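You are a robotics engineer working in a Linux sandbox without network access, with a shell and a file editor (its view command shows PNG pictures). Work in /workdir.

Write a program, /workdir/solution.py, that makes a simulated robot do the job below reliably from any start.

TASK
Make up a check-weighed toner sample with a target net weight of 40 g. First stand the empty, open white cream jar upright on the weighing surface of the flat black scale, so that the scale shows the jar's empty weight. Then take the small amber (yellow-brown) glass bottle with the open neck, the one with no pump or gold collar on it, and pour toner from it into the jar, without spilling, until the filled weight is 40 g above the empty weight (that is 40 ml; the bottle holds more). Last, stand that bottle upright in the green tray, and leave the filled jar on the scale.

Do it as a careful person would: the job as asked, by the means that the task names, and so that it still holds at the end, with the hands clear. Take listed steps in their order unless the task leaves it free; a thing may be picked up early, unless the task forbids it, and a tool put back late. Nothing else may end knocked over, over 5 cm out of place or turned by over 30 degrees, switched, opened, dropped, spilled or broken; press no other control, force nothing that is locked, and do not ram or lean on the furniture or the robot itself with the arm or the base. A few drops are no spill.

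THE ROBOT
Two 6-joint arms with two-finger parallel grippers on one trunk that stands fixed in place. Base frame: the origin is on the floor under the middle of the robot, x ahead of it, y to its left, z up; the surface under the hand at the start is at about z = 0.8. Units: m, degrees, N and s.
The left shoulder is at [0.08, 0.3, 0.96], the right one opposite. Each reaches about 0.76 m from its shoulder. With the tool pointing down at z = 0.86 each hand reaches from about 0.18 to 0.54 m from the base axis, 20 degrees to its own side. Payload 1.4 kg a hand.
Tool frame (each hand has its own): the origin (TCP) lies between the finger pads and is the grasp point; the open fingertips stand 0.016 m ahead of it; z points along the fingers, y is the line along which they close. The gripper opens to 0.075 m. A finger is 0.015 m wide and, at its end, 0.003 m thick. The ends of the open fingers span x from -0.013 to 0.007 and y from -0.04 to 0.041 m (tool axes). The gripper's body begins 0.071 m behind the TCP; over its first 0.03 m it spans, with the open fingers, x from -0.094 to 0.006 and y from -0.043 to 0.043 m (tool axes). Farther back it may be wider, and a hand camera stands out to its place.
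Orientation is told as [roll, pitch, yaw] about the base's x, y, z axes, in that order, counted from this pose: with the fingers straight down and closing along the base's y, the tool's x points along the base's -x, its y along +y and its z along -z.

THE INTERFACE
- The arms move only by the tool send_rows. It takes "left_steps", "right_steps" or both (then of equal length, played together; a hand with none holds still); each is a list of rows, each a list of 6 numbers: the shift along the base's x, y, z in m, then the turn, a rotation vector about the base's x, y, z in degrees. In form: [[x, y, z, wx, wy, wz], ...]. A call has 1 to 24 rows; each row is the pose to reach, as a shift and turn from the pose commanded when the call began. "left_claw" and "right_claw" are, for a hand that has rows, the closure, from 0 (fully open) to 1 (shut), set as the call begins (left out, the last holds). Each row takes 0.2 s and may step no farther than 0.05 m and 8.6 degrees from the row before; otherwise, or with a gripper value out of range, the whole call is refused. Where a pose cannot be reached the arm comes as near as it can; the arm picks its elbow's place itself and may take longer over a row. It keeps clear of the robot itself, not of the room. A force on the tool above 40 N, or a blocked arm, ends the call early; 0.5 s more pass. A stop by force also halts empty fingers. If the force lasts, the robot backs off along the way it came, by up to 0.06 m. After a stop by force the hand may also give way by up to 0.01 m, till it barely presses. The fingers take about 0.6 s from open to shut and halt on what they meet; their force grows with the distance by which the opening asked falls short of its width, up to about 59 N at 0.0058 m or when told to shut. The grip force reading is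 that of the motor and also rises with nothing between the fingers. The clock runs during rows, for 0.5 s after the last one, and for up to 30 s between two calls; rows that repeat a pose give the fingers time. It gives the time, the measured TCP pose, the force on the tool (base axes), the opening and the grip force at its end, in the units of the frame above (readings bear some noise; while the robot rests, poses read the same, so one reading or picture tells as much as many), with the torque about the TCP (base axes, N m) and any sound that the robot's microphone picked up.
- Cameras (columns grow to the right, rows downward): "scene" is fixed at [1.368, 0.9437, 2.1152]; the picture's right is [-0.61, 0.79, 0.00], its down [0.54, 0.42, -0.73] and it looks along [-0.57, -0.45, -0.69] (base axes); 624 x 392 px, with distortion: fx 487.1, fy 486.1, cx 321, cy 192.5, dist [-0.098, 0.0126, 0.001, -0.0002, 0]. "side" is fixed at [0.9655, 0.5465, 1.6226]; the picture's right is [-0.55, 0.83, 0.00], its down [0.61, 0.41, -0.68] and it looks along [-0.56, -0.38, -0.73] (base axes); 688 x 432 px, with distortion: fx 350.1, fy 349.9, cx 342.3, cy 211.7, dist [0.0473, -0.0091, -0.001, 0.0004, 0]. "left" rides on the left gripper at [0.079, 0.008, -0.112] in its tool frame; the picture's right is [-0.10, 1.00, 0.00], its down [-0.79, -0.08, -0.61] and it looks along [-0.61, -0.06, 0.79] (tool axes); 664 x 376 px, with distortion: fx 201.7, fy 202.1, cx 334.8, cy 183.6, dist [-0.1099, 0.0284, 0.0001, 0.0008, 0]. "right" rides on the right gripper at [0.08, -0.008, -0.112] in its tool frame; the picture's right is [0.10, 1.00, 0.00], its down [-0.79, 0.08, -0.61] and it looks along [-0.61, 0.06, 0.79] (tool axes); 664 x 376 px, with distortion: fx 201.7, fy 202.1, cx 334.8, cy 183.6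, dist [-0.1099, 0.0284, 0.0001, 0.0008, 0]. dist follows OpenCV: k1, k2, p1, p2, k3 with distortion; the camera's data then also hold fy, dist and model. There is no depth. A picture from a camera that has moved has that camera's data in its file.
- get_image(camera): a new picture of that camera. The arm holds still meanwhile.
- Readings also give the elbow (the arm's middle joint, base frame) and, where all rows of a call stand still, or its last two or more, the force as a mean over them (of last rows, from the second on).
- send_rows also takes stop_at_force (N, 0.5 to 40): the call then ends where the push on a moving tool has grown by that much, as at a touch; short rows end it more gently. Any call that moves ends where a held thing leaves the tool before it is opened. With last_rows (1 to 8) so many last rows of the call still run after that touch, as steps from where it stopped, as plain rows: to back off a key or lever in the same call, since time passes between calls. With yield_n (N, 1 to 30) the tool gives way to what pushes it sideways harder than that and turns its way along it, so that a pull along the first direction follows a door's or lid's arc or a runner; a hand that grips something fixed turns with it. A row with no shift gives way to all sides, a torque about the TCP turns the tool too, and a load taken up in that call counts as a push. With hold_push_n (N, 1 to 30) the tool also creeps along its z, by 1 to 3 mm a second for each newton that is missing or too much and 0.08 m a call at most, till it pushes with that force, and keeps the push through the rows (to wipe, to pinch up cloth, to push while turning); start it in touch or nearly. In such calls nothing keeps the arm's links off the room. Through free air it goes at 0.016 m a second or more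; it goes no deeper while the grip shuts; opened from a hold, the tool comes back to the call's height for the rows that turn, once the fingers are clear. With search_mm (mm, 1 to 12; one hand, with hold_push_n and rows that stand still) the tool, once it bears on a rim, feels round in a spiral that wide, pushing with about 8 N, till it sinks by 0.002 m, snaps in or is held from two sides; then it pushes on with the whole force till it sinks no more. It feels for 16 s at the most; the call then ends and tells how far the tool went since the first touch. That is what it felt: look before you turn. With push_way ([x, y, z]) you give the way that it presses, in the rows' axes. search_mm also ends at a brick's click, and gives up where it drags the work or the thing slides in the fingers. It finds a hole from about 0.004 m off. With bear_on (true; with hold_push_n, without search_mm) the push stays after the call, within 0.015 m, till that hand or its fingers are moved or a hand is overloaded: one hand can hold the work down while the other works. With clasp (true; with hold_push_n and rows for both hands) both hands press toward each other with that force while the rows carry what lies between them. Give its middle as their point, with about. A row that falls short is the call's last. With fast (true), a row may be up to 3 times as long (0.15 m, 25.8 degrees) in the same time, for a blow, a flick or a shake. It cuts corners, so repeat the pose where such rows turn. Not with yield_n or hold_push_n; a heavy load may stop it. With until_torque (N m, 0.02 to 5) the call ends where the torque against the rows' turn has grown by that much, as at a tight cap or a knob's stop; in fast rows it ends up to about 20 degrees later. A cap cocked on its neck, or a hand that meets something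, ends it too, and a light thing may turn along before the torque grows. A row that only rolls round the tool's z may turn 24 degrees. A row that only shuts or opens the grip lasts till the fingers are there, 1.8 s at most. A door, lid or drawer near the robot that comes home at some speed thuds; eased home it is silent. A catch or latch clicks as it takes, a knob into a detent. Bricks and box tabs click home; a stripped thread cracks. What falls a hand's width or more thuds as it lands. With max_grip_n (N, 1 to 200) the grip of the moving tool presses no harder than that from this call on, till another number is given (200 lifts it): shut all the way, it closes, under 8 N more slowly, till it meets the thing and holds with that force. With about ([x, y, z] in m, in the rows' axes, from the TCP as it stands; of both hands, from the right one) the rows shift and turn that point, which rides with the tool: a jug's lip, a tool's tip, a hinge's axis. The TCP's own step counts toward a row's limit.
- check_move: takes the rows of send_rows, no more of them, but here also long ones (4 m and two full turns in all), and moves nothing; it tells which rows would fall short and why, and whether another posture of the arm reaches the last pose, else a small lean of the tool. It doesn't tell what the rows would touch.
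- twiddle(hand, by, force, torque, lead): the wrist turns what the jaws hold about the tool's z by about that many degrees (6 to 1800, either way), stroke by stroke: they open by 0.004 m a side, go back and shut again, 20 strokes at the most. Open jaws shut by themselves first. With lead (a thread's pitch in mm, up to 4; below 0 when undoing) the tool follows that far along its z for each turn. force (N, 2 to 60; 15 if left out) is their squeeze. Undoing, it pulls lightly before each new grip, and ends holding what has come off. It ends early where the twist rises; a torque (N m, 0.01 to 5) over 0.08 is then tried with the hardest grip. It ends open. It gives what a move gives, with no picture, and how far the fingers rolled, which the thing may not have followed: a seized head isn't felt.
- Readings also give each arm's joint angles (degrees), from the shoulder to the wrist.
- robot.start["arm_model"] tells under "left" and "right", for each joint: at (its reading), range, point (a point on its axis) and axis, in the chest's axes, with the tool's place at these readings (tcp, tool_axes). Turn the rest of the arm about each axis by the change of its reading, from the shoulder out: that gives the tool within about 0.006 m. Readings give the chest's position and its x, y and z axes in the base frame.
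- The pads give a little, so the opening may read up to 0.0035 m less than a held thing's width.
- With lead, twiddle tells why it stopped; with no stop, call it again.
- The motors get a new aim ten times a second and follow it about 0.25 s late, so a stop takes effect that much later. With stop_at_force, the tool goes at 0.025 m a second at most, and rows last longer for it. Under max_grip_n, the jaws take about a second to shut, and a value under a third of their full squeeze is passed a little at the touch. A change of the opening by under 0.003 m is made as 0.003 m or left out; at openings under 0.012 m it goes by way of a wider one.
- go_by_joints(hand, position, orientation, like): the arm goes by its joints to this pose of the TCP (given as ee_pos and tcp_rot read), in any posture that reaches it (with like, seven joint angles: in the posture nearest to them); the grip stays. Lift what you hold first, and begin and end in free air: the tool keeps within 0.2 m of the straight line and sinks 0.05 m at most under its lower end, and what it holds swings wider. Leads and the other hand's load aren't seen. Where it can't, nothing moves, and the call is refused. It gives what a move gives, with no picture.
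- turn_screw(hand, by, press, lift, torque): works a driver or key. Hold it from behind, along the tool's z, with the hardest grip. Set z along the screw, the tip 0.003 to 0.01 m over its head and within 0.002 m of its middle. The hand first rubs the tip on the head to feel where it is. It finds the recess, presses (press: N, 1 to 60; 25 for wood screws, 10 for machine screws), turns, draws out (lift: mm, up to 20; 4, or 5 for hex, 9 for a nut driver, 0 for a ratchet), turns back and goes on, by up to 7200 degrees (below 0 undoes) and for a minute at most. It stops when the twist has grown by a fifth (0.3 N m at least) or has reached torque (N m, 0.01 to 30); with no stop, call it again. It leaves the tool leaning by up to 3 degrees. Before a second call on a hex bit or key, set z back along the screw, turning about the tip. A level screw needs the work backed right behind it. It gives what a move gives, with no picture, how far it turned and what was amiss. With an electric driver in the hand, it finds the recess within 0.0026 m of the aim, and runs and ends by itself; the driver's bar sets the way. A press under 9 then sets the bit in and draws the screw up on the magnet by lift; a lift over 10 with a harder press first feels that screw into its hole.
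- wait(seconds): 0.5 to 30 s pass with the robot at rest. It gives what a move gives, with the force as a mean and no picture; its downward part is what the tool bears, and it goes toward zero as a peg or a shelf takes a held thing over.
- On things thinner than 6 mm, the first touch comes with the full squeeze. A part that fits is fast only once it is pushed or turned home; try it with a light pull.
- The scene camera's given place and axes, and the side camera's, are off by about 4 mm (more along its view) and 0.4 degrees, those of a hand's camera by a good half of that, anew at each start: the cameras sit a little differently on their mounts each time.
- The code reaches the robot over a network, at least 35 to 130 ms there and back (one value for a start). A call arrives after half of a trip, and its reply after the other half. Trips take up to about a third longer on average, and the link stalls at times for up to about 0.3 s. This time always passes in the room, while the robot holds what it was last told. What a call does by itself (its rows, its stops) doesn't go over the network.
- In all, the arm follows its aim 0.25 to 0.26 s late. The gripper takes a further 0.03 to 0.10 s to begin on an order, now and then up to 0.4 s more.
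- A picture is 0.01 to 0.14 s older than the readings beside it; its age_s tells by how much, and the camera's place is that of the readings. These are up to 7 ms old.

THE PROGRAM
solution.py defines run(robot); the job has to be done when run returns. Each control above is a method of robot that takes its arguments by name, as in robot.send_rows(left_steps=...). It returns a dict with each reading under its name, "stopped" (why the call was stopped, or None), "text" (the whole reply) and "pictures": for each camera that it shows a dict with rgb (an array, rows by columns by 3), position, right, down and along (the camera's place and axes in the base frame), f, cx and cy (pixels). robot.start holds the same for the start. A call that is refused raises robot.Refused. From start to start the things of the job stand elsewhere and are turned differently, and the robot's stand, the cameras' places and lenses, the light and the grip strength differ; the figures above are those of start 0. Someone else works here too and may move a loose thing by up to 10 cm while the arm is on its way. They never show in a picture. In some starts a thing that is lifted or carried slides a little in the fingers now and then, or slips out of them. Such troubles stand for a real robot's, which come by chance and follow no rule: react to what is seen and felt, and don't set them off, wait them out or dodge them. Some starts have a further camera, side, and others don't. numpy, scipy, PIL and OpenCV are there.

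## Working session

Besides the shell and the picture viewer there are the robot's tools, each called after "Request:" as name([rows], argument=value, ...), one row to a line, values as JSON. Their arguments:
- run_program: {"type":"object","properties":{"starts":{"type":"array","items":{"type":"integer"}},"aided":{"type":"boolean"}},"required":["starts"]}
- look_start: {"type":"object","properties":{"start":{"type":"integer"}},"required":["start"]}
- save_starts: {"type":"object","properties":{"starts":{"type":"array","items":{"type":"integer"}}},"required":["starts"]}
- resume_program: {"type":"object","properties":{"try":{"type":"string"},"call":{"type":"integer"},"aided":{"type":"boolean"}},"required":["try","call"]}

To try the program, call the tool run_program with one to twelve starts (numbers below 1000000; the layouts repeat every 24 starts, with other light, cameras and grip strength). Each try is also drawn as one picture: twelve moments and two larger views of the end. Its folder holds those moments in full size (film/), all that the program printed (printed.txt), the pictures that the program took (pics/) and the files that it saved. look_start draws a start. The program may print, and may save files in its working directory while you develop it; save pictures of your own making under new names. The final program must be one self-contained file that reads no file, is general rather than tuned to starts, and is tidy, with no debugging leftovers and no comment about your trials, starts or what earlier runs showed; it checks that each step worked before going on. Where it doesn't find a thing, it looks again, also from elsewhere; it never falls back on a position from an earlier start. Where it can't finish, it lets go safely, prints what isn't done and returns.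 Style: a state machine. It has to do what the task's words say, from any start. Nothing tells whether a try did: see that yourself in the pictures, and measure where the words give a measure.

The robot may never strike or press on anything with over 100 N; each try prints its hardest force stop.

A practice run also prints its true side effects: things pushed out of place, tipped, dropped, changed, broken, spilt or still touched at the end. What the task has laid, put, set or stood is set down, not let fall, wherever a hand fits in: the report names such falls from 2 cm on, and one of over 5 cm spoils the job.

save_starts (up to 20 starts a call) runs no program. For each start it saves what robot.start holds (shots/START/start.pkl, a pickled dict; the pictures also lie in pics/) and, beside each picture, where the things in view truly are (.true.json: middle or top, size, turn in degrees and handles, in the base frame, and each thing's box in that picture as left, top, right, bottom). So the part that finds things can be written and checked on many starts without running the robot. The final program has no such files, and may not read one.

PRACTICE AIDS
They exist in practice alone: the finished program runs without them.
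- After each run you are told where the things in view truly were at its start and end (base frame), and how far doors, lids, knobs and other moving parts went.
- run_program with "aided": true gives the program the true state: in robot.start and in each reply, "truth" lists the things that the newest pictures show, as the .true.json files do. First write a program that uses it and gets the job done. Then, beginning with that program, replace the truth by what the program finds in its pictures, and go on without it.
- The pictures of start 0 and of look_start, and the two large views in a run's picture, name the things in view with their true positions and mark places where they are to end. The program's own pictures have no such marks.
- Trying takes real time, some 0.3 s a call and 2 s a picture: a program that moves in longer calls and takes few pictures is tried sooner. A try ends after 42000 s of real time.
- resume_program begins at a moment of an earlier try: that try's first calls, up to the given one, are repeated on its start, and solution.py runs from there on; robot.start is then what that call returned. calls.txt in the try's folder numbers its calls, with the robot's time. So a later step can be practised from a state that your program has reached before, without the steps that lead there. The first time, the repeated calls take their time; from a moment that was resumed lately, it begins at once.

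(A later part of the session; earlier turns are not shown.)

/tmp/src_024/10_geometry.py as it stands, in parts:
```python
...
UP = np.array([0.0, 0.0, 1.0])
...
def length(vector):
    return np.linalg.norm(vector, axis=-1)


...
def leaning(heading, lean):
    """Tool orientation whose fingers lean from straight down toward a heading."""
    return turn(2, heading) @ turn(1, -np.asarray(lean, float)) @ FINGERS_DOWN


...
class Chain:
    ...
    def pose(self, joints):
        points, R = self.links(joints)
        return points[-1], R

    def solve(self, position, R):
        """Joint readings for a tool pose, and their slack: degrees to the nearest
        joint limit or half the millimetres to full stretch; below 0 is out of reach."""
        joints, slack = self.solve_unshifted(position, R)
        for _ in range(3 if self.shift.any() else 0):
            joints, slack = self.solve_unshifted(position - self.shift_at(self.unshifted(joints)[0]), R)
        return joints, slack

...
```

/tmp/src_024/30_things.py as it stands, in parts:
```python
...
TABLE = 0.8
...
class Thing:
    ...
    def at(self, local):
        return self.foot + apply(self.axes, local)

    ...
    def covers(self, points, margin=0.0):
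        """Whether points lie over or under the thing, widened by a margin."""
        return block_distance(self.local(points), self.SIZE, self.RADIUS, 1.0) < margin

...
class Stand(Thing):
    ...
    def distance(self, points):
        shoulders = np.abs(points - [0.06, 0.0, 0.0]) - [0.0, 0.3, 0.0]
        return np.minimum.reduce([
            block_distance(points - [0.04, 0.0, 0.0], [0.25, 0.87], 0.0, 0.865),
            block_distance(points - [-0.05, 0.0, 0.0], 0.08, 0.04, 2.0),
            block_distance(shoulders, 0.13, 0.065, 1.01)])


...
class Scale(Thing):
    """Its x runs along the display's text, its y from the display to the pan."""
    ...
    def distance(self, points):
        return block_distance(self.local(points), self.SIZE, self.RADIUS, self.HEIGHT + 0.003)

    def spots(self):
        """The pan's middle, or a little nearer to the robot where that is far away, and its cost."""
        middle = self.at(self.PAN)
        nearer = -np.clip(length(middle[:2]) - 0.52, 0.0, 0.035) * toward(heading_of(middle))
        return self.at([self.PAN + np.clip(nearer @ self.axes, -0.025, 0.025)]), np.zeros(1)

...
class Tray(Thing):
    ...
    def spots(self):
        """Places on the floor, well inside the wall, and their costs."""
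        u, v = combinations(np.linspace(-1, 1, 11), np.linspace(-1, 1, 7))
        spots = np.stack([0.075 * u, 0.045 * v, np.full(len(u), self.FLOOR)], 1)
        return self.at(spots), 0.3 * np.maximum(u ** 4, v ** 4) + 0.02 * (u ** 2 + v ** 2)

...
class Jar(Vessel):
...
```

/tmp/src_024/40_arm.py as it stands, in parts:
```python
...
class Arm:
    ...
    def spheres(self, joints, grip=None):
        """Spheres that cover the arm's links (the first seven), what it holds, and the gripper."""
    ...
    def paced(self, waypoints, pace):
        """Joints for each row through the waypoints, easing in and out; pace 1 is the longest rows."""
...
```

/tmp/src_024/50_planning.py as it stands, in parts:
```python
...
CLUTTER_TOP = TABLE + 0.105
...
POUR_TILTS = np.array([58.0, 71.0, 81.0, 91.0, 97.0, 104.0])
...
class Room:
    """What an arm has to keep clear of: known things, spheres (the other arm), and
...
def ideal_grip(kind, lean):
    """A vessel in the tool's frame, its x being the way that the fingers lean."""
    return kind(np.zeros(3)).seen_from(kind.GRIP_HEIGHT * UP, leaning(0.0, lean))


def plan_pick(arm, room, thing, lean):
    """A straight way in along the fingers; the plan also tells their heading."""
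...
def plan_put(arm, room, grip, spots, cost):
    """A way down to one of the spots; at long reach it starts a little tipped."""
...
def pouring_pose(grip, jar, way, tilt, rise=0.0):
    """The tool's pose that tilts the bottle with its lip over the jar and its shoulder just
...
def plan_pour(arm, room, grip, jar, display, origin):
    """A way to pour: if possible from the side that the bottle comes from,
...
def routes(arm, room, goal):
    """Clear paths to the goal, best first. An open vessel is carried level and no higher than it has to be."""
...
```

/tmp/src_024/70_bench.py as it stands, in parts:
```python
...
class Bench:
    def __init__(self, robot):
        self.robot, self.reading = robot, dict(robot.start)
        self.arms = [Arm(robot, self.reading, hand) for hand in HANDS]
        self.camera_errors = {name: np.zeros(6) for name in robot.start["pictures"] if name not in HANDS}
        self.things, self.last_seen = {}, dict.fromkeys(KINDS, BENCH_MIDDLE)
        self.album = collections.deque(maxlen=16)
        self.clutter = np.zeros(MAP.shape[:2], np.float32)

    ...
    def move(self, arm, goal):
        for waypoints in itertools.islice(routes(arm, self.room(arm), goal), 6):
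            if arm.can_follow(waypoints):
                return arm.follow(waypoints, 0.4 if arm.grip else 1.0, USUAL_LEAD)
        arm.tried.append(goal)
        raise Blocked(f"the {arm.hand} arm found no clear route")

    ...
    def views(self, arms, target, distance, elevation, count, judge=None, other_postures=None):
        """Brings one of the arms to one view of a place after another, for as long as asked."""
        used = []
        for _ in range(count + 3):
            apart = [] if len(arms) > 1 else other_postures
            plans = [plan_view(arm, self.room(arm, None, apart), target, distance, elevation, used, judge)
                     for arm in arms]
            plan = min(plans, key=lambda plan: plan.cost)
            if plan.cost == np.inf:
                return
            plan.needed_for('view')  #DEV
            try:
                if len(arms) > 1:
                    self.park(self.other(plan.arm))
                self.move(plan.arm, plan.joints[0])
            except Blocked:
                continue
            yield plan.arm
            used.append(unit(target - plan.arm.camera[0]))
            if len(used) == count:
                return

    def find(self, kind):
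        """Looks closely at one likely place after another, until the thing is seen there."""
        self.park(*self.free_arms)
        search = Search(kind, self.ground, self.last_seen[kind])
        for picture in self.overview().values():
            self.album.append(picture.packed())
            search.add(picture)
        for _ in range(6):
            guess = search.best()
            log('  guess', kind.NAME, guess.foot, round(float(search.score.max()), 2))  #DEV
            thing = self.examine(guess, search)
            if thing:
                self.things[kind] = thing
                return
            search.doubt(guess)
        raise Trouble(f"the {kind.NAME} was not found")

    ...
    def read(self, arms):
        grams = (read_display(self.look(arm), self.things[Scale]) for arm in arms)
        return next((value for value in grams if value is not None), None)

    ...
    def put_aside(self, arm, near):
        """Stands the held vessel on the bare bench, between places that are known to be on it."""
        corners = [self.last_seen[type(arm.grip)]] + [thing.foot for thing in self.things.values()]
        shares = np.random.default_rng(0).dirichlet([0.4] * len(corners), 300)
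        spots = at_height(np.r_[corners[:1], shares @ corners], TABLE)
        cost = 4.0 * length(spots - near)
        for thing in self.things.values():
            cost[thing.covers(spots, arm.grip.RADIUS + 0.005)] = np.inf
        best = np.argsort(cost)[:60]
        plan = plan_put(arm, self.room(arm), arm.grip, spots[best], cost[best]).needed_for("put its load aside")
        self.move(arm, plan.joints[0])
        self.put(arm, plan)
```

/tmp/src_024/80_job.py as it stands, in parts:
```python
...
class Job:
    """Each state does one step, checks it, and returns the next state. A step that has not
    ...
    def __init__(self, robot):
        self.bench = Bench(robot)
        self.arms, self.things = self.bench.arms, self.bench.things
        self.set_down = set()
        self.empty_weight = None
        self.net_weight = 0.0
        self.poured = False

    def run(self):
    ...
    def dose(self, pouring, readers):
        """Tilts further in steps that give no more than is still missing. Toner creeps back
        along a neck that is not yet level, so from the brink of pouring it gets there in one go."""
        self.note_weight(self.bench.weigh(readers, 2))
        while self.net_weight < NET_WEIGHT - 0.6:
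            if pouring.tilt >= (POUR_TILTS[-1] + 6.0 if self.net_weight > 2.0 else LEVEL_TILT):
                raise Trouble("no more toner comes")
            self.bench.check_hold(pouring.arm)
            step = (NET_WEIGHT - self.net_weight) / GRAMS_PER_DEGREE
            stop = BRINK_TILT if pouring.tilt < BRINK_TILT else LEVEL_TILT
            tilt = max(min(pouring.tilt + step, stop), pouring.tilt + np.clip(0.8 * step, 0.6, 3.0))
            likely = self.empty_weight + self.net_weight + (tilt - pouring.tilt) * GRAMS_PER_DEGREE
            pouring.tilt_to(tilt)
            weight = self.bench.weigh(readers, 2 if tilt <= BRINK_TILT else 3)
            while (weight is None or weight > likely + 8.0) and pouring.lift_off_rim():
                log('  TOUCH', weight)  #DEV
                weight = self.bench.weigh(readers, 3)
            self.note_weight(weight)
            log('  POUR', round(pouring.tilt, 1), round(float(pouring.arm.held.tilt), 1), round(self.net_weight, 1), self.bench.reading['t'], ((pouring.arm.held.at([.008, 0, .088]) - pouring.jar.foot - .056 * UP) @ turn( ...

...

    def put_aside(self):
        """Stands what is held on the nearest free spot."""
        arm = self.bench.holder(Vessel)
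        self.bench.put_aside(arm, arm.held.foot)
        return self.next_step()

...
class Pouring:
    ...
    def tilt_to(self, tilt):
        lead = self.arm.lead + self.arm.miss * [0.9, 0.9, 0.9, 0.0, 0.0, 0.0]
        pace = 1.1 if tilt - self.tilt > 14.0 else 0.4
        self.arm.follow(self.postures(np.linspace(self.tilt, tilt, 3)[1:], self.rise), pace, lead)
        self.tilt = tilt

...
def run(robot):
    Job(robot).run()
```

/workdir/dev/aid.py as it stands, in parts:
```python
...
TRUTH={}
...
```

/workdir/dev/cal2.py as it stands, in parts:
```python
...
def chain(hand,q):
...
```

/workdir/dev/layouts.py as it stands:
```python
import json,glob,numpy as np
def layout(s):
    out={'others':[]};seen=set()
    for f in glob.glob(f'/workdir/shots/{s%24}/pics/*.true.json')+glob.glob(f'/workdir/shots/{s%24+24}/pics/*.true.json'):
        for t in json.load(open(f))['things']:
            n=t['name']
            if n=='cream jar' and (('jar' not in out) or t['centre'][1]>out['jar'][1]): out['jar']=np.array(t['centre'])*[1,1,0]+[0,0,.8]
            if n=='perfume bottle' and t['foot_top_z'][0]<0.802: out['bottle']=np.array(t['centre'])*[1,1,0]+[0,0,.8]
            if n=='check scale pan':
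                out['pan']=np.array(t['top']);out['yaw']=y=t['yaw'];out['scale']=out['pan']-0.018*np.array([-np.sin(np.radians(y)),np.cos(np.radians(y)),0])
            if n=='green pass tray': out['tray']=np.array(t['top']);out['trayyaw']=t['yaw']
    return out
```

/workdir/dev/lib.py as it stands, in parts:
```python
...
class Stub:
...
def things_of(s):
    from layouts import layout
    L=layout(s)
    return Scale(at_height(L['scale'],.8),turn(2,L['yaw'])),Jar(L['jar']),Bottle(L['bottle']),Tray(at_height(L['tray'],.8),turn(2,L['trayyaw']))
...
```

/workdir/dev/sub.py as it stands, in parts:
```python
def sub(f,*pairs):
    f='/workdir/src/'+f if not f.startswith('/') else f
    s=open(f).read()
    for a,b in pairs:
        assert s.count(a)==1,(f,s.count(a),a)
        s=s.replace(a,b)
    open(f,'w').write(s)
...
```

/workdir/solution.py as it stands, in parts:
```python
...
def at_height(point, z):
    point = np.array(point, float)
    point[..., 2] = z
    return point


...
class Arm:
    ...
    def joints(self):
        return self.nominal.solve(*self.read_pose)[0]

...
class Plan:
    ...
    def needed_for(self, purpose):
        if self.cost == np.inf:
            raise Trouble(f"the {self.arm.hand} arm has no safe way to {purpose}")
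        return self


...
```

View /workdir/view/a.png

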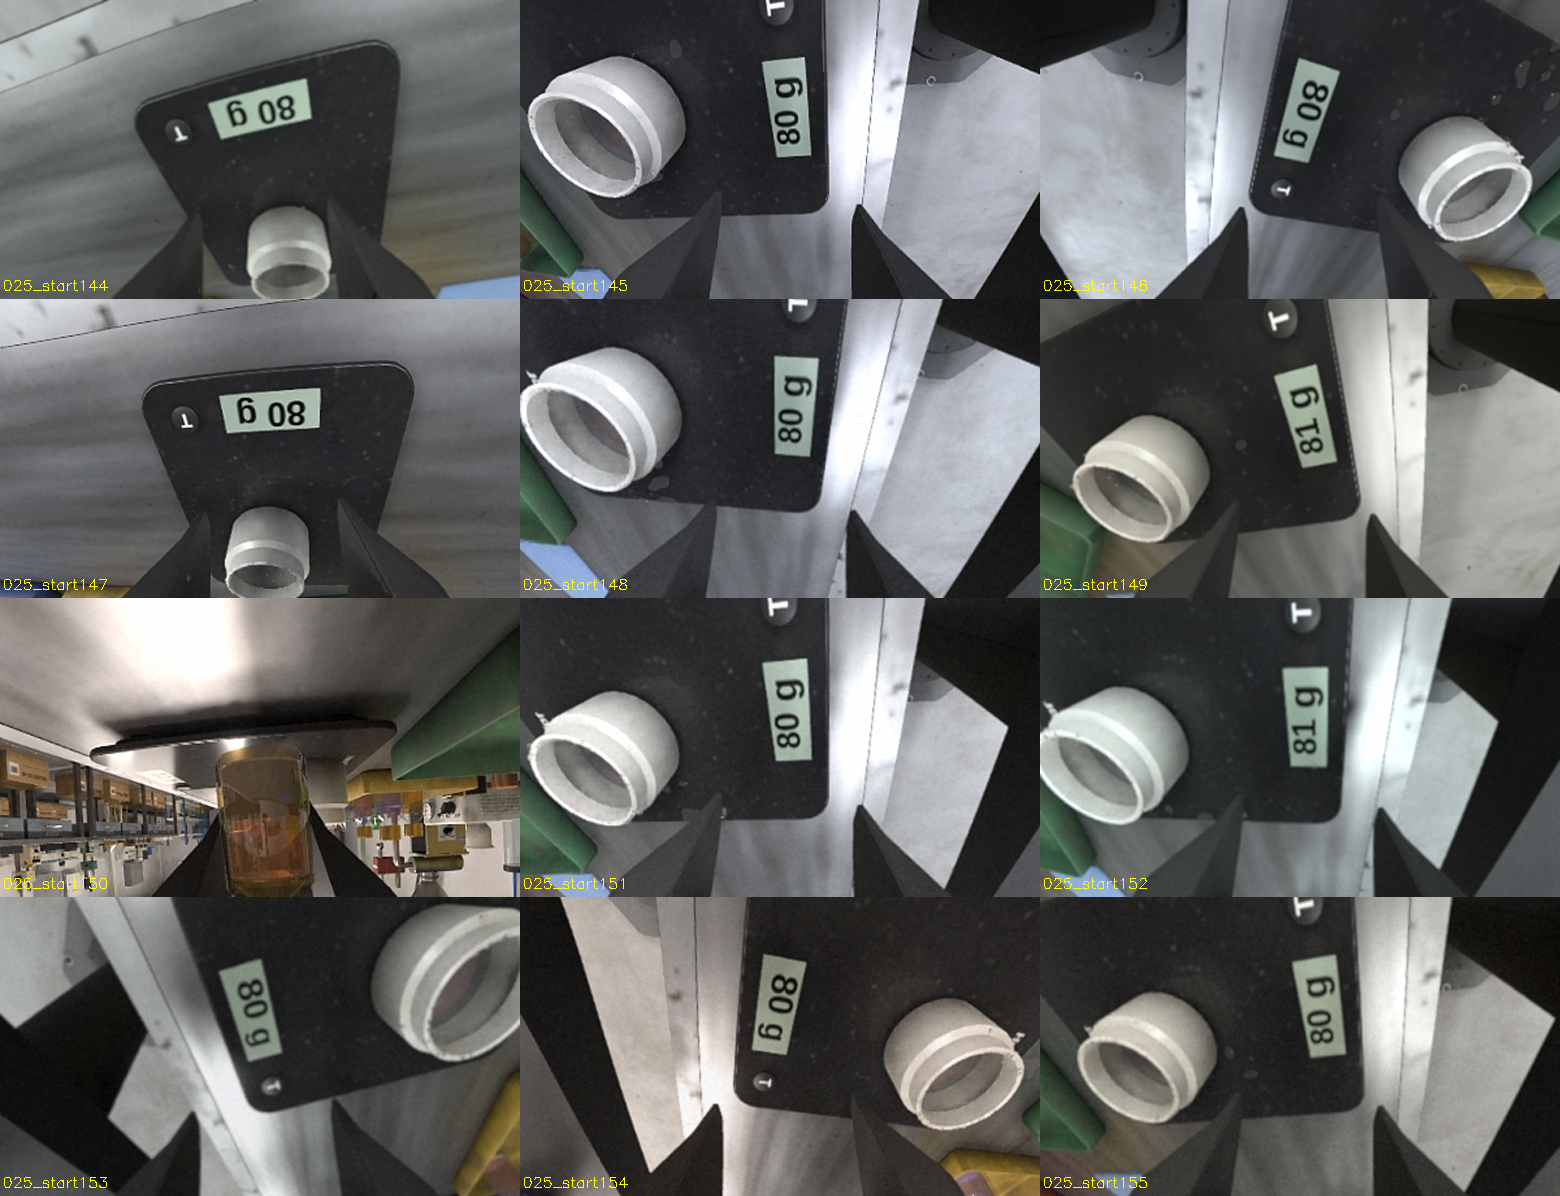

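```bash
cd /workdir && awk '{print $1,$2,$4}' runs/025_start150/calls.txt | sed -n '140,200p' | tr '\n' ';'; echo; ls runs/025_start150/pics/*.png | xargs -n1 basename | awk -F_ '$1>140 && $1<232' | tr '\n' ' '; python - <<'E'
import glob,cv2,numpy as np
fs=[f for f in sorted(glob.glob('runs/025_start150/pics/*.png')) if 172<=int(f.split('/')[-1].split('_')[0])<=215]
ims=[]
for f in fs:
    im=cv2.resize(cv2.imread(f),(400,230));cv2.putText(im,f.split('/')[-1],(2,14),0,.5,(0,255,255));ims.append(im)
while len(ims)%4:ims.append(0*ims[0])
cv2.imwrite('view/a.png',np.vstack([np.hstack(ims[i:i+4]) for i in range(0,len(ims),4)]))
E
```

```text
140 187.8 send_rows;141 188.0 get_image;142 188.4 check_move;143 192.6 send_rows;144 193.7 wait;145 193.9 get_image;146 195.3 wait;147 195.4 get_image;148 196.9 wait;149 197.0 get_image;150 198.4 wait;151 198.5 get_image;152 199.9 wait;153 200.1 get_image;154 203.4 check_move;155 208.2 send_rows;156 208.4 get_image;157 208.7 check_move;158 210.3 send_rows;159 210.5 check_move;160 216.0 send_rows;161 217.3 send_rows;162 217.5 get_image;163 217.6 get_image;164 218.1 check_move;165 220.9 send_rows;166 221.1 get_image;167 221.7 check_move;168 225.5 send_rows;169 225.6 get_image;170 230.2 check_move;171 233.2 send_rows;172 233.4 check_move;173 238.9 send_rows;174 240.4 send_rows;175 240.5 get_image;176 242.5 send_rows;177 243.5 send_rows;178 243.6 get_image;179 245.2 send_rows;180 245.4 get_image;181 247.2 send_rows;182 248.0 send_rows;183 248.2 get_image;184 249.3 send_rows;185 249.5 get_image;186 251.6 send_rows;187 252.8 wait;188 255.2 send_rows;189 255.4 get_image;190 256.0 check_move;191 260.4 send_rows;192 261.3 send_rows;193 262.1 send_rows;194 263.0 send_rows;195 263.1 get_image;196 265.2 send_rows;197 266.2 send_rows;198 267.1 send_rows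;199 268.1 send_rows;200 269.1 send_rows;
141_side.png 142_left.png 143_right.png 144_right.png 147_scene.png 148_side.png 149_left.png 150_right.png 151_right.png 163_right.png 168_right.png 170_right.png 172_right.png 174_right.png 176_right.png 180_right.png 186_scene.png 187_side.png 190_left.png 193_left.png 200_right.png 204_right.png 206_right.png 209_right.png 211_right.png 215_right.png 222_right.png 
```

View /workdir/view/a.png

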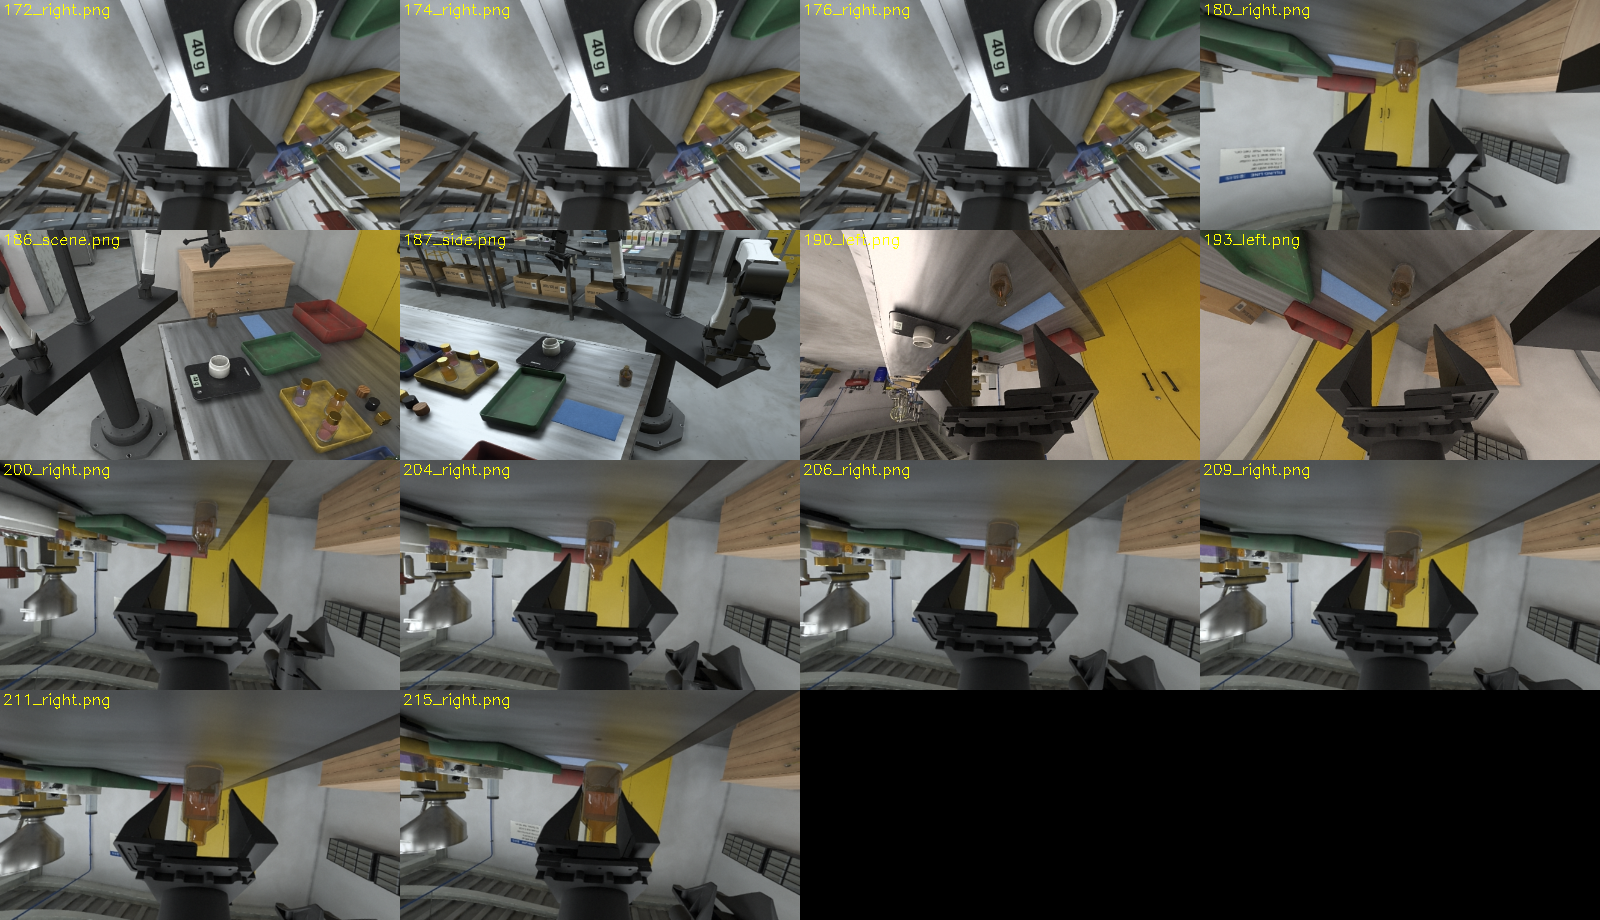

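```bash
cd /workdir && cat dev/lib.py | head -60; cat dev/fake.py; cat runs/025_start150/pics/200_right.json; ls runs/025_start150
```

```text
import glob,pickle,sys,json,os
import numpy as np
np.set_printoptions(precision=4,suppress=True,linewidth=200)
_src=''.join(open(f).read() for f in sorted(glob.glob('/workdir/src/*.py')))
exec(compile(_src,'solution_src','exec'),globals())
def from_rpy(r): return Rotation.from_euler('xyz',r,degrees=True).as_matrix()@FINGERS_DOWN
def hs(ims):
    h=max(i.shape[0] for i in ims);return np.hstack([np.pad(i,((0,h-i.shape[0]),(0,0),(0,0))) for i in ims])
def sheet(ims,cols,out):
    rows=[hs(ims[i:i+cols]) for i in range(0,len(ims),cols)];w=max(r.shape[1] for r in rows)
    cv2.imwrite(out,np.vstack([np.pad(r,((0,0),(0,w-r.shape[1]),(0,0))) for r in rows]))
def rect(pic,o,u,v,ur,vr,res,gamma=1.0,st=None):
    U,V=np.meshgrid(np.arange(*ur,res),np.arange(*vr,res))
    px=pic.project(o+U[...,None]*u+V[...,None]*v).astype(np.float32)
    im=cv2.remap(pic.rgb,px,None,cv2.INTER_CUBIC)[:,:,::-1]
    im=(np.clip(im/255.,0,1)**gamma*255).astype(np.uint8).copy()
    if st:
        for a in np.arange(np.ceil(ur[0]/st)*st,ur[1],st):
            x=int(round((a-ur[0])/res));im[::4,min(x,im.shape[1]-1)]=(0,0,255);cv2.putText(im,str(int(round(a*1000))),(x+1,12),0,0.35,(0,0,255))
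        for a in np.arange(np.ceil(vr[0]/st)*st,vr[1],st):
            x=int(round((a-vr[0])/res));im[min(x,im.shape[0]-1),::4]=(0,0,255);cv2.putText(im,str(int(round(a*1000))),(0,x-1),0,0.35,(0,0,255))
    return im
def kept(run):
    out=[]
    for fn in sorted(glob.glob(f'/workdir/runs/{run}/kept*.pkl'),key=lambda s:(len(s),s)):
        with open(fn,'rb') as f:
            while True:
                try:d=pickle.load(f)
                except EOFError:break
                out.append(d)
    return out
def topic(d):
    p=Picture(d|{'rgb':cv2.imdecode(d['img'],1)});p.blockers=d['blockers'];return p
VERBOSE=False
def log(*a):
    if VERBOSE:print(*a)
class Stub:
    def __init__(s,n=0): s.start=pickle.load(open(f'/workdir/shots/{n}/start.pkl','rb'))
    def get_image(s,camera): return s.start
def things_of(s):
    from layouts import layout
    L=layout(s)
    return Scale(at_height(L['scale'],.8),turn(2,L['yaw'])),Jar(L['jar']),Bottle(L['bottle']),Tray(at_height(L['tray'],.8),turn(2,L['trayyaw']))
def overlay(p,outs,z=1,box=None,gamma=1.0):
    im=(255*(p.rgb[:,:,::-1]/255)**gamma).astype(np.uint8);o=np.zeros(2)
    if box is not None:
        c,w,h=box;im=cv2.getRectSubPix(im,(w,h),tuple(float(round(x)) for x in c));o=np.round(c)-[(w-1)/2,(h-1)/2]
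    im=cv2.resize(im,None,fx=z,fy=z,interpolation=cv2.INTER_CUBIC)
    for pts,col in zip(outs,[(0,0,255),(0,255,0),(255,0,0)]):
        for q,v in zip(p.project(pts),p.shows(pts)):
            cv2.circle(im,tuple(int(round(x)) for x in np.clip((q-o+.5)*z-.5,-99,9999)),1,col if v else (0,255,255),-1)
    return im
# crude offline robot: perfect arms, still pictures; catches coding errors
import sys,os,pickle,json,glob,numpy as np
os.makedirs('/tmp/fk'+sys.argv[1],exist_ok=True);sys.path.insert(0,'/workdir/dev');os.chdir('/tmp/fk'+sys.argv[1])
exec(open('/workdir/solution.py').read())
from layouts import layout
n=int(sys.argv[1]);L=layout(n)
TRUTH.update({Scale:Scale(at_height(L['scale'],.8),turn(2,L['yaw'])),Jar:Jar(L['jar']),Bottle:Bottle(L['bottle']),Tray:Tray(at_height(L['tray'],.8),turn(2,L['trayyaw']))})
keep=lambda *a,**k:None
class Fake:
    class Refused(Exception):pass
    def __init__(s):
        s.start=pickle.load(open(f'/workdir/shots/{n}/start.pkl','rb'));s.r=dict(s.start);s.aim={};s.held={};s.tilt=0
        for h in HANDS:s.aim[h]=np.array(s.r[h+'_ee_pos']),Rotation.from_euler('xyz',s.r[h+'_tcp_rot'],degrees=True).as_matrix()@FINGERS_DOWN
    def get_image(s,camera):return s.start
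    def check_move(s,**k):return {}
    def wait(s,seconds):s.r['t']+=seconds;return dict(s.r)
    def send_rows(s,**k):
        for h in HANDS:
            if h+'_steps' in k:
                rows=np.array(k[h+'_steps']);assert len(rows)<=24;Rs=from_rotvec(np.r_[np.zeros((1,3)),rows[:,3:]])
                assert length(np.diff(np.r_[np.zeros((1,3)),rows[:,:3]],axis=0)).max()<.05 and length(to_rotvec(Rs[1:]@Rs[:-1].swapaxes(1,2))).max()<8.6
                p,R=s.aim[h]=s.aim[h][0]+rows[-1,:3],Rs[-1]@s.aim[h][1];c=k.get(h+'_claw')
                if c:
                    kind=min((Jar,Bottle),key=lambda k:length(TRUTH[k].foot-p));s.held[h]=TRUTH[kind].seen_from(p,R);s.r[h+'_finger_gap']=2*kind.RADIUS-.002
                if c==0:s.held.pop(h,None);s.r[h+'_finger_gap']=.075
                if h in s.held:
                    t=s.held[h].carried_by(p,R);floor=.818 if TRUTH[Scale].distance(at_height(t.foot,.81))<0 else .802
                    p=p+UP*max(0,floor-t.foot[2]);TRUTH[type(t)]=s.held[h].carried_by(p,R);s.tilt=max(s.tilt,t.tilt)
                s.r[h+'_ee_pos']=p;s.r[h+'_tcp_rot']=Rotation.from_matrix(R@FINGERS_DOWN).as_euler('xyz',degrees=True);s.r['t']=round(s.r['t']+.6+.2*len(rows),1)
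        return dict(s.r)
robot=Fake()
def sight(s,p,sc):
    s.sightings.append((s.joints,sc,Thing(*s.camera_pose(s.joints,np.zeros(18))).seen_from(*TRUTH[Scale].pose),np.diag(VIEW_SPREAD**-2)));s.refine_error()
Arm.sight=sight
recognise=lambda p,g,_:TRUTH[type(g)]
slide_of=lambda p,v:np.zeros(3)
Bench.confirm=lambda s,k:None
Bench.map_clutter=lambda s:setattr(s,'clutter',clutter_map(s.overview().values(),s.things.values()))
refit=lambda p,t,*a:type(t)(TRUTH[type(t)].foot,t.axes)
read_display=lambda p,s:40+int(max(0,robot.tilt-73)*1.8)
import time;t=time.time();run(robot);print(n,'sim',robot.r['t'],'cpu',round(time.time()-t))
{"position": [0.2566, 0.1319, 0.9126], "right": [-0.6002, 0.7912, -0.1172], "down": [-0.119, 0.0565, 0.9913], "along": [0.791, 0.6089, 0.0602], "f": 201.7, "cx": 334.8, "cy": 183.6, "fy": 202.1, "dist": [-0.1099, 0.0284, 0.0001, 0.0008, 0], "model": "radial", "age_s": 0.047}calls.txt
film
film.png
pics
printed.txt
solution.py
```

```bash
cd /workdir/dev && cat > r150.py <<'E'
from lib import *
st=Stub(6);b=Bench(st);arm=b.arms[1];L=b.arms[0]
sc,jar,bo,tr=things_of(6);jar=Jar(sc.spots()[0][0]);print(jar.foot)
b.things={Scale:sc,Jar:jar,Bottle:bo,Tray:tr};b.clutter+=1
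arm.sightings=[0]*6
d=json.load(open('../runs/025_start150/pics/200_right.json'));ax=Rotation.from_matrix(np.stack([d['right'],d['down'],d['along']],1)).as_matrix()
R=ax@arm.mount[1].T;p=np.array(d['position'])-R@arm.mount[0];goal=arm.nominal.solve(p,R)[0];print(p,goal)
arm.goal=arm.nominal.solve(np.array([0.3,-0.52,1.02]),leaning(-42.,15.))[0]
room=Room(list(b.things.values()),np.zeros((0,4)),b.clutter,CLUTTER_TOP)
for path in itertools.islice(routes(arm,room,goal),3):
    S=arm.spheres(path);c=(jar.distance(S[...,:3])-S[...,3])
    print(len(arm.paced(path,1.)),'rows; least gap to jar',c.min().round(3),'sphere',np.unravel_index(c.argmin(),c.shape),'tcp-jar',length(arm.chain.pose(path)[0]-jar.foot-.028*UP).min().round(3))
E
python r150.py
```

```text
[ 0.5785 -0.0402  0.818 ]
[0.3653 0.2161 0.9157] [ 65.4106  42.94    74.9822  10.8393 116.6605  17.3761]
28 rows; least gap to jar 0.058 sphere (np.int64(21), np.int64(8)) tcp-jar 0.113
28 rows; least gap to jar 0.063 sphere (np.int64(16), np.int64(8)) tcp-jar 0.113
28 rows; least gap to jar 0.058 sphere (np.int64(23), np.int64(8)) tcp-jar 0.111
```

```bash
cd /workdir/dev && cat > r151.py <<'E'
from lib import *
st=Stub(6);b=Bench(st)
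for n in map(int,sys.argv[1:]):
  sc,jar,bo,tr=things_of(n);jar=Jar(sc.spots()[0][0])
  room=Room([sc,jar,tr],np.zeros((0,4)),b.clutter+1,CLUTTER_TOP)
  for arm in b.arms:
    for lean in (44,50,56,60):
        g=ideal_grip(Bottle,lean);p=plan_pour(arm,room,g,jar,sc.display,bo.foot);k=plan_pick(arm,room,bo,lean);u=plan_put(arm,room,g,*tr.spots())
        print(n,arm.hand,lean,'pick',round(k.cost,2),getattr(k,'note',''),'pour',round(p.cost,2),getattr(p,'note',''),np.array(getattr(p,'way',[])),'put',round(u.cost,2))
        if p.cost<9:print('      slack',arm.chain.solve(*pouring_pose(g,jar,p.way,POUR_TILTS))[1].round())
E
python r151.py 6; grep -n 'STATE\|plan \|TROUBLE\|off centre' ../runs/024_start126/log.txt | sed -n '/weigh_empty/,$p' | cut -c1-150
```

```text
6 left 44 pick 0.0 (30, 21, 948) pour inf  [] put 0.25
6 left 50 pick 0.0 (22, 22, 947) pour inf  [] put 0.08
6 left 56 pick 0.1 (14, 11, 947) pour 3.97 (1, 3, 948) [224.      0.     40.      0.014] put 0.01
      slack [ 1. 10. 15. 21. 16. 11.]
6 left 60 pick inf  pour 2.72 (4, 3, 948) [236.      0.     40.      0.007] put inf
      slack [ 4.  8. 11. 14. 15. 16.]
6 right 44 pick inf  pour inf  [] put inf
6 right 50 pick 0.16 (8, 22, 947) pour inf  [] put inf
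6 right 56 pick 0.1 (18, 11, 947) pour 1.4 (6, 4, 948) [296.      0.     30.      0.007] put inf
      slack [ 6.  9. 12. 14. 15. 16.]
6 right 60 pick inf  pour 0.94 (8, 9, 949) [296.      0.     30.      0.007] put inf
      slack [ 8. 12. 14. 17. 18. 18.]
188:STATE weigh_empty 195.2
189:  plan view right 0.13 (17, 42, 90) [15. 51. 56. 64. 94. 80.]
196:STATE pick_bottle 205.6
197:  plan take the bottle right 0.11 (15, 11, 61) [59. 39. 86. -0. 97.  2.]
201:TROUBLE the bottle is not seen where it was
202:STATE recover 213.2
203:  plan rise right 2.77 (43, 83, -6) [59. 38. 84.  3. 97.  2.]
207:STATE find_things 222.0
209:  plan view left 0.23 (51, 92, 51) [  8. -16. 120.  37.  92.   1.]
214:  plan view left 0.39 (14, 134, 40) [ 23.  -4. 109.  58. 120. 104.]
221:STATE pick_bottle 229.5
223:  plan take the bottle right 0.31 (9, 11, 52) [ 48.  44.  76.   9.  63. -22.]
249:  off centre [-0.      0.0007  0.0008]
251:  plan rise right 0.32 (9, 24, 59) [ 52.  67.  44.  17.  67. -19.]
255:STATE pour 258.7
256:  plan pour [292.      0.     30.      0.007] right 1.81 (2, 5, 67) [26. 62. 28. 64. 86. 75.]
257:  plan beside right 1.28 (11, 26, 73) [ 43.  60.  47.  36. 136.  41.]
270:  plan view left 3.33 (14, 24, 110) [ 43.  15. 121.   6.  99. 104.]
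345:  plan beside right 1.28 (11, 26, 73) [ 43.  60.  47.  36. 136.  41.]
350:STATE place_bottle 334.1
351:STATE pass_on 334.1
352:  plan put its load aside right 0.66 (28, 12, 83) [ 46.  50.  67.  18. 128.  30.]
370:  plan rise right 0.04 (26, 11, 88) [ 46.  52.  70.  13. 128.  30.]
372:STATE pick_bottle 352.4
375:  plan take the bottle left 0.0 (50, 20, 109) [ 29.   5. 125.  -9.  93.   1.]
388:TROUBLE the bottle is not seen where it was
389:STATE recover 368.3
390:  plan rise left 2.76 (58, 68, -19) [ 29.  18. 117. -14.  94.   1.]
392:  plan rise left 1.37 (64, 91, 8) [ 29.  14. 111.  -4.  94.   1.]
395:STATE find_things 376.2
397:  plan view left 0.23 (43, 109, 51) [28. 21. 81. 39. 92.  1.]
402:  plan view right 0.3 (18, 77, 42) [ 30.  42.  56.  48.  67. -33.]
410:STATE pick_bottle 390.4
412:  plan take the bottle left 0.11 (49, 22, 18) [ 10.  19. 104.  15.  51. -46.]
442:  off centre [ 0.0006  0.0002 -0.0012]
444:  plan rise left 0.0 (54, 19, 52) [ 19.  34.  98.   1.  56. -37.]
448:STATE place_bottle 422.5
449:  plan put left 0.05 (12, 18, 52) [14. 58. 48. 15. 91. -1.]
469:  plan rise left 0.02 (10, 15, 42) [14. 59. 54.  8. 91. -1.]
474:STATE check_result 443.9
475:  plan view right 0.13 (17, 42, 90) [15. 51. 56. 64. 94. 80.]
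```

```bash
cd /workdir && cp -r src /tmp/src_025 && cp solution.py /tmp/solution_025.py && cd dev && cat > /tmp/e2.py <<'E'
from sub import *
sub('30_things.py',("0.52, 0.0, 0.035)","0.52, 0.0, 0.042)"),("nearer @ self.axes, -0.025, 0.025)","nearer @ self.axes, -0.03, 0.03)"))
sub('70_bench.py',
("""        self.album = collections""","""        self.places_on_bench = []
        self.album = collections"""),
("""                self.things[kind] = thing
                return
""","""                self.things[kind] = thing
                self.places_on_bench.append(thing.foot)
                return
"""),
('''        """Stands the held vessel on the bare bench, between places that are known to be on it."""
        corners = [self.last_seen[type(arm.grip)]] + [thing.foot for thing in self.things.values()]
        shares = np.random.default_rng(0).dirichlet([0.4] * len(corners), 300)
        spots = at_height(np.r_[corners[:1], shares @ corners], TABLE)
        cost = 4.0 * length(spots - near)
        for thing in self.things.values():
            cost[thing.covers(spots, arm.grip.RADIUS + 0.005)] = np.inf
        best = np.argsort(cost)[:60]
        plan = plan_put(arm, self.room(arm), arm.grip, spots[best], cost[best]).needed_for("put its load aside")
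        self.move(arm, plan.joints[0])
''','''        """Stands the held vessel on the bare bench, between places where things have stood."""
        corners = np.array([self.last_seen[type(arm.grip)], *self.places_on_bench])
        shares = np.random.default_rng(0).dirichlet(np.full(len(corners), 1.2 / len(corners)), 300)
        spots = at_height(np.r_[corners, shares @ corners], TABLE)
        cost = 4.0 * length(spots - near)
        for thing in self.things.values():
            cost[thing.covers(spots, arm.grip.RADIUS + 0.02)] += 0.3
            cost[thing.covers(spots, arm.grip.RADIUS + 0.005)] = np.inf
        plan = plan_put(arm, self.room(arm), arm.grip, spots, cost).needed_for("put its load aside")
        self.move(arm, plan.joints[0])
'''))
sub('80_job.py',
("""        self.net_weight = 0.0
        self.poured = False
""","""        self.net_weight, self.deepest_tilt = 0.0, 0.0
        self.poured = False
"""),
("""        if plan.cost == np.inf:
            return self.pass_on
        plan.needed_for(f'pour""","""        if plan.cost == np.inf:
            return self.pass_on if length(jar.foot - scale.spots()[0]) < 0.02 else self.redo_jar
        plan.needed_for(f'pour"""),
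("""            tilt = max(min(pouring.tilt + step, stop), pouring.tilt + np.clip(0.8 * step, 0.6, 3.0))
""","""            least = 3.0 if pouring.tilt < self.deepest_tilt - 8.0 else np.clip(0.8 * step, 0.6, 3.0)
            tilt = max(min(pouring.tilt + step, stop), pouring.tilt + least)
"""),
("""            pouring.tilt_to(tilt)
""","""            pouring.tilt_to(tilt)
            self.deepest_tilt = max(self.deepest_tilt, tilt)
"""),
('''    def put_aside(self):
''','''    def redo_jar(self):
        """The jar is on the scale but out of reach for pouring: it is stood on its spot anew."""
        self.set_down.discard(Jar)
        return self.put_aside

    def put_aside(self):
'''))
E
PYTHONPATH=. python /tmp/e2.py; cat fkall; cat > /tmp/p.py <<'E'
import re
s=open('fake.py').read()
if 'SHOVE' not in s:
    s=s.replace("import time;t=time.time();run(robot)","""if os.environ.get('SHOVE'):
    _pb=Job.pick_bottle;done=[]
    def pick_bottle(s):
        if not done:done.append(1);TRUTH[Jar]=Jar(TRUTH[Scale].at(Scale.PAN+[*eval(os.environ['SHOVE']),0]))
        return _pb(s)
    Job.pick_bottle=pick_bottle
    refit=lambda p,t,*a:type(t)(TRUTH[type(t)].foot,t.axes) if length(TRUTH[type(t)].foot-t.foot)<.025 else None
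import time;t=time.time();run(robot)""")
    open('fake.py','w').write(s)
E
python /tmp/p.py; cd ..; dev/build.sh; cd dev; SHOVE=0.007,0.039 python fake.py 6; grep 'STATE\|plan [^v]\|TROUBLE' /tmp/fk6/log.txt | cut -c1-130
```

```text
#!/bin/bash
cd /workdir/dev; ./build.sh; seq 0 23 | xargs -P2 -I{} sh -c 'python fake.py {} > /tmp/fk{}.out 2>&1'; for i in $(seq 0 23); do echo $(grep -v -E 'weighs|Done' /tmp/fk$i.out | tail -3) $(sed -n '/STATE pick_bottle/,/STATE check/p' /tmp/fk$i/log.txt | grep -E 'plan (take|put|pour|view)|lacks|carry' | sed -E 's/ *plan //; s/\[[-0-9. ]*\]$//; s/take the //; s/(l)eft|(r)ight/\1\2/; s/carry.*\] /c/; s/(lacks 0....)[0-9]*/\1/; s/lacks H//'); done
The empty jar weighs 40 g.
pour: the jar is not seen where it was
Done: the jar on the scale holds 41 g, and the bottle stands in the tray.
6 sim 363.1 cpu 16
STATE clear_view 0.0
  plan rise left 0.93 (22, 64, -8) [  0.   6. 115.  58.  90.  -0.]
  plan rise right 0.93 (16, 65, -8) [ 0. 26. 90. 65. 90. -0.]
STATE find_scale 8.6
STATE calibrate 12.6
STATE find_things 90.2
STATE pick_jar 121.2
  plan take the jar right 0.01 (28, 14, 83) [ 6. 33. 83. 25. 90. -0.]
  plan rise right 0.0 (22, 20, 86) [ 6. 52. 65. 22. 90. -0.]
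STATE place_jar 135.5
  plan put right 0.27 (25, 10, 37) [ 24.  46.  64.  32.  76. -18.]
  plan rise right 0.01 (24, 4, 37) [ 24.  48.  69.  26.  76. -18.]
STATE weigh_empty 152.7
STATE pick_bottle 159.8
  plan take the bottle left 0.1 (14, 11, 26) [  6. -30. 160.  -7.  90.   0.]
  plan rise left 0.0 (24, 21, 110) [  6.   4. 151. -31.  90.   0.]
STATE pour 177.5
  plan pour [228.      0.     40.      0.014] left 3.5 (4, 3, 25) [ 34.  61.  33.  53.  94. -77.]
  plan beside left 1.23 (11, 26, 81) [ 19.  61.  47.  27.  52. -31.]
TROUBLE the jar is not seen where it was
STATE recover 193.5
  plan rise right 1.0 (10, 37, -5) [ 6. 50. 52. 70. 85. 29.]
STATE find_things 198.9
STATE pour 205.3
STATE redo_jar 209.5
STATE put_aside 209.5
  plan put its load aside left 0.76 (66, 11, 86) [ 25.  30. 105. -11.  90.   0.]
  plan rise left 0.0 (68, 16, 90) [ 25.  33. 107. -17.  90.   0.]
STATE pick_jar 229.3
  plan take the jar right 0.06 (19, 12, 71) [25. 35. 83. 12. 90.  0.]
  plan rise right 0.0 (13, 17, 74) [25. 58. 55. 16. 90.  0.]
STATE place_jar 249.2
  plan put right 0.25 (49, 10, 103) [27. 37. 85.  7. 90.  0.]
  plan rise right 0.01 (48, 4, 106) [27. 40. 89.  1. 90.  0.]
STATE pick_bottle 264.4
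  plan take the bottle left 0.1 (49, 11, 73) [ 25.  12. 126. -14.  90.   0.]
  plan rise left 0.0 (68, 23, 90) [ 25.  33. 107. -17.  90.   0.]
STATE pour 283.7
  plan pour [ 68.      0.    -40.      0.014] left 3.8 (4, 3, 96) [34. 61. 34. 52. 88. 80.]
  plan beside left 1.26 (15, 27, 85) [ 47.  58.  54.  18. 119.  22.]
  plan beside left 1.26 (15, 27, 85) [ 47.  58.  54.  18. 119.  22.]
STATE place_bottle 326.6
  plan put left 0.01 (15, 15, 20) [13. 59. 52. 13. 90.  0.]
  plan rise left 0.0 (14, 16, 16) [13. 61. 56.  7. 90.  0.]
STATE check_result 347.4
```

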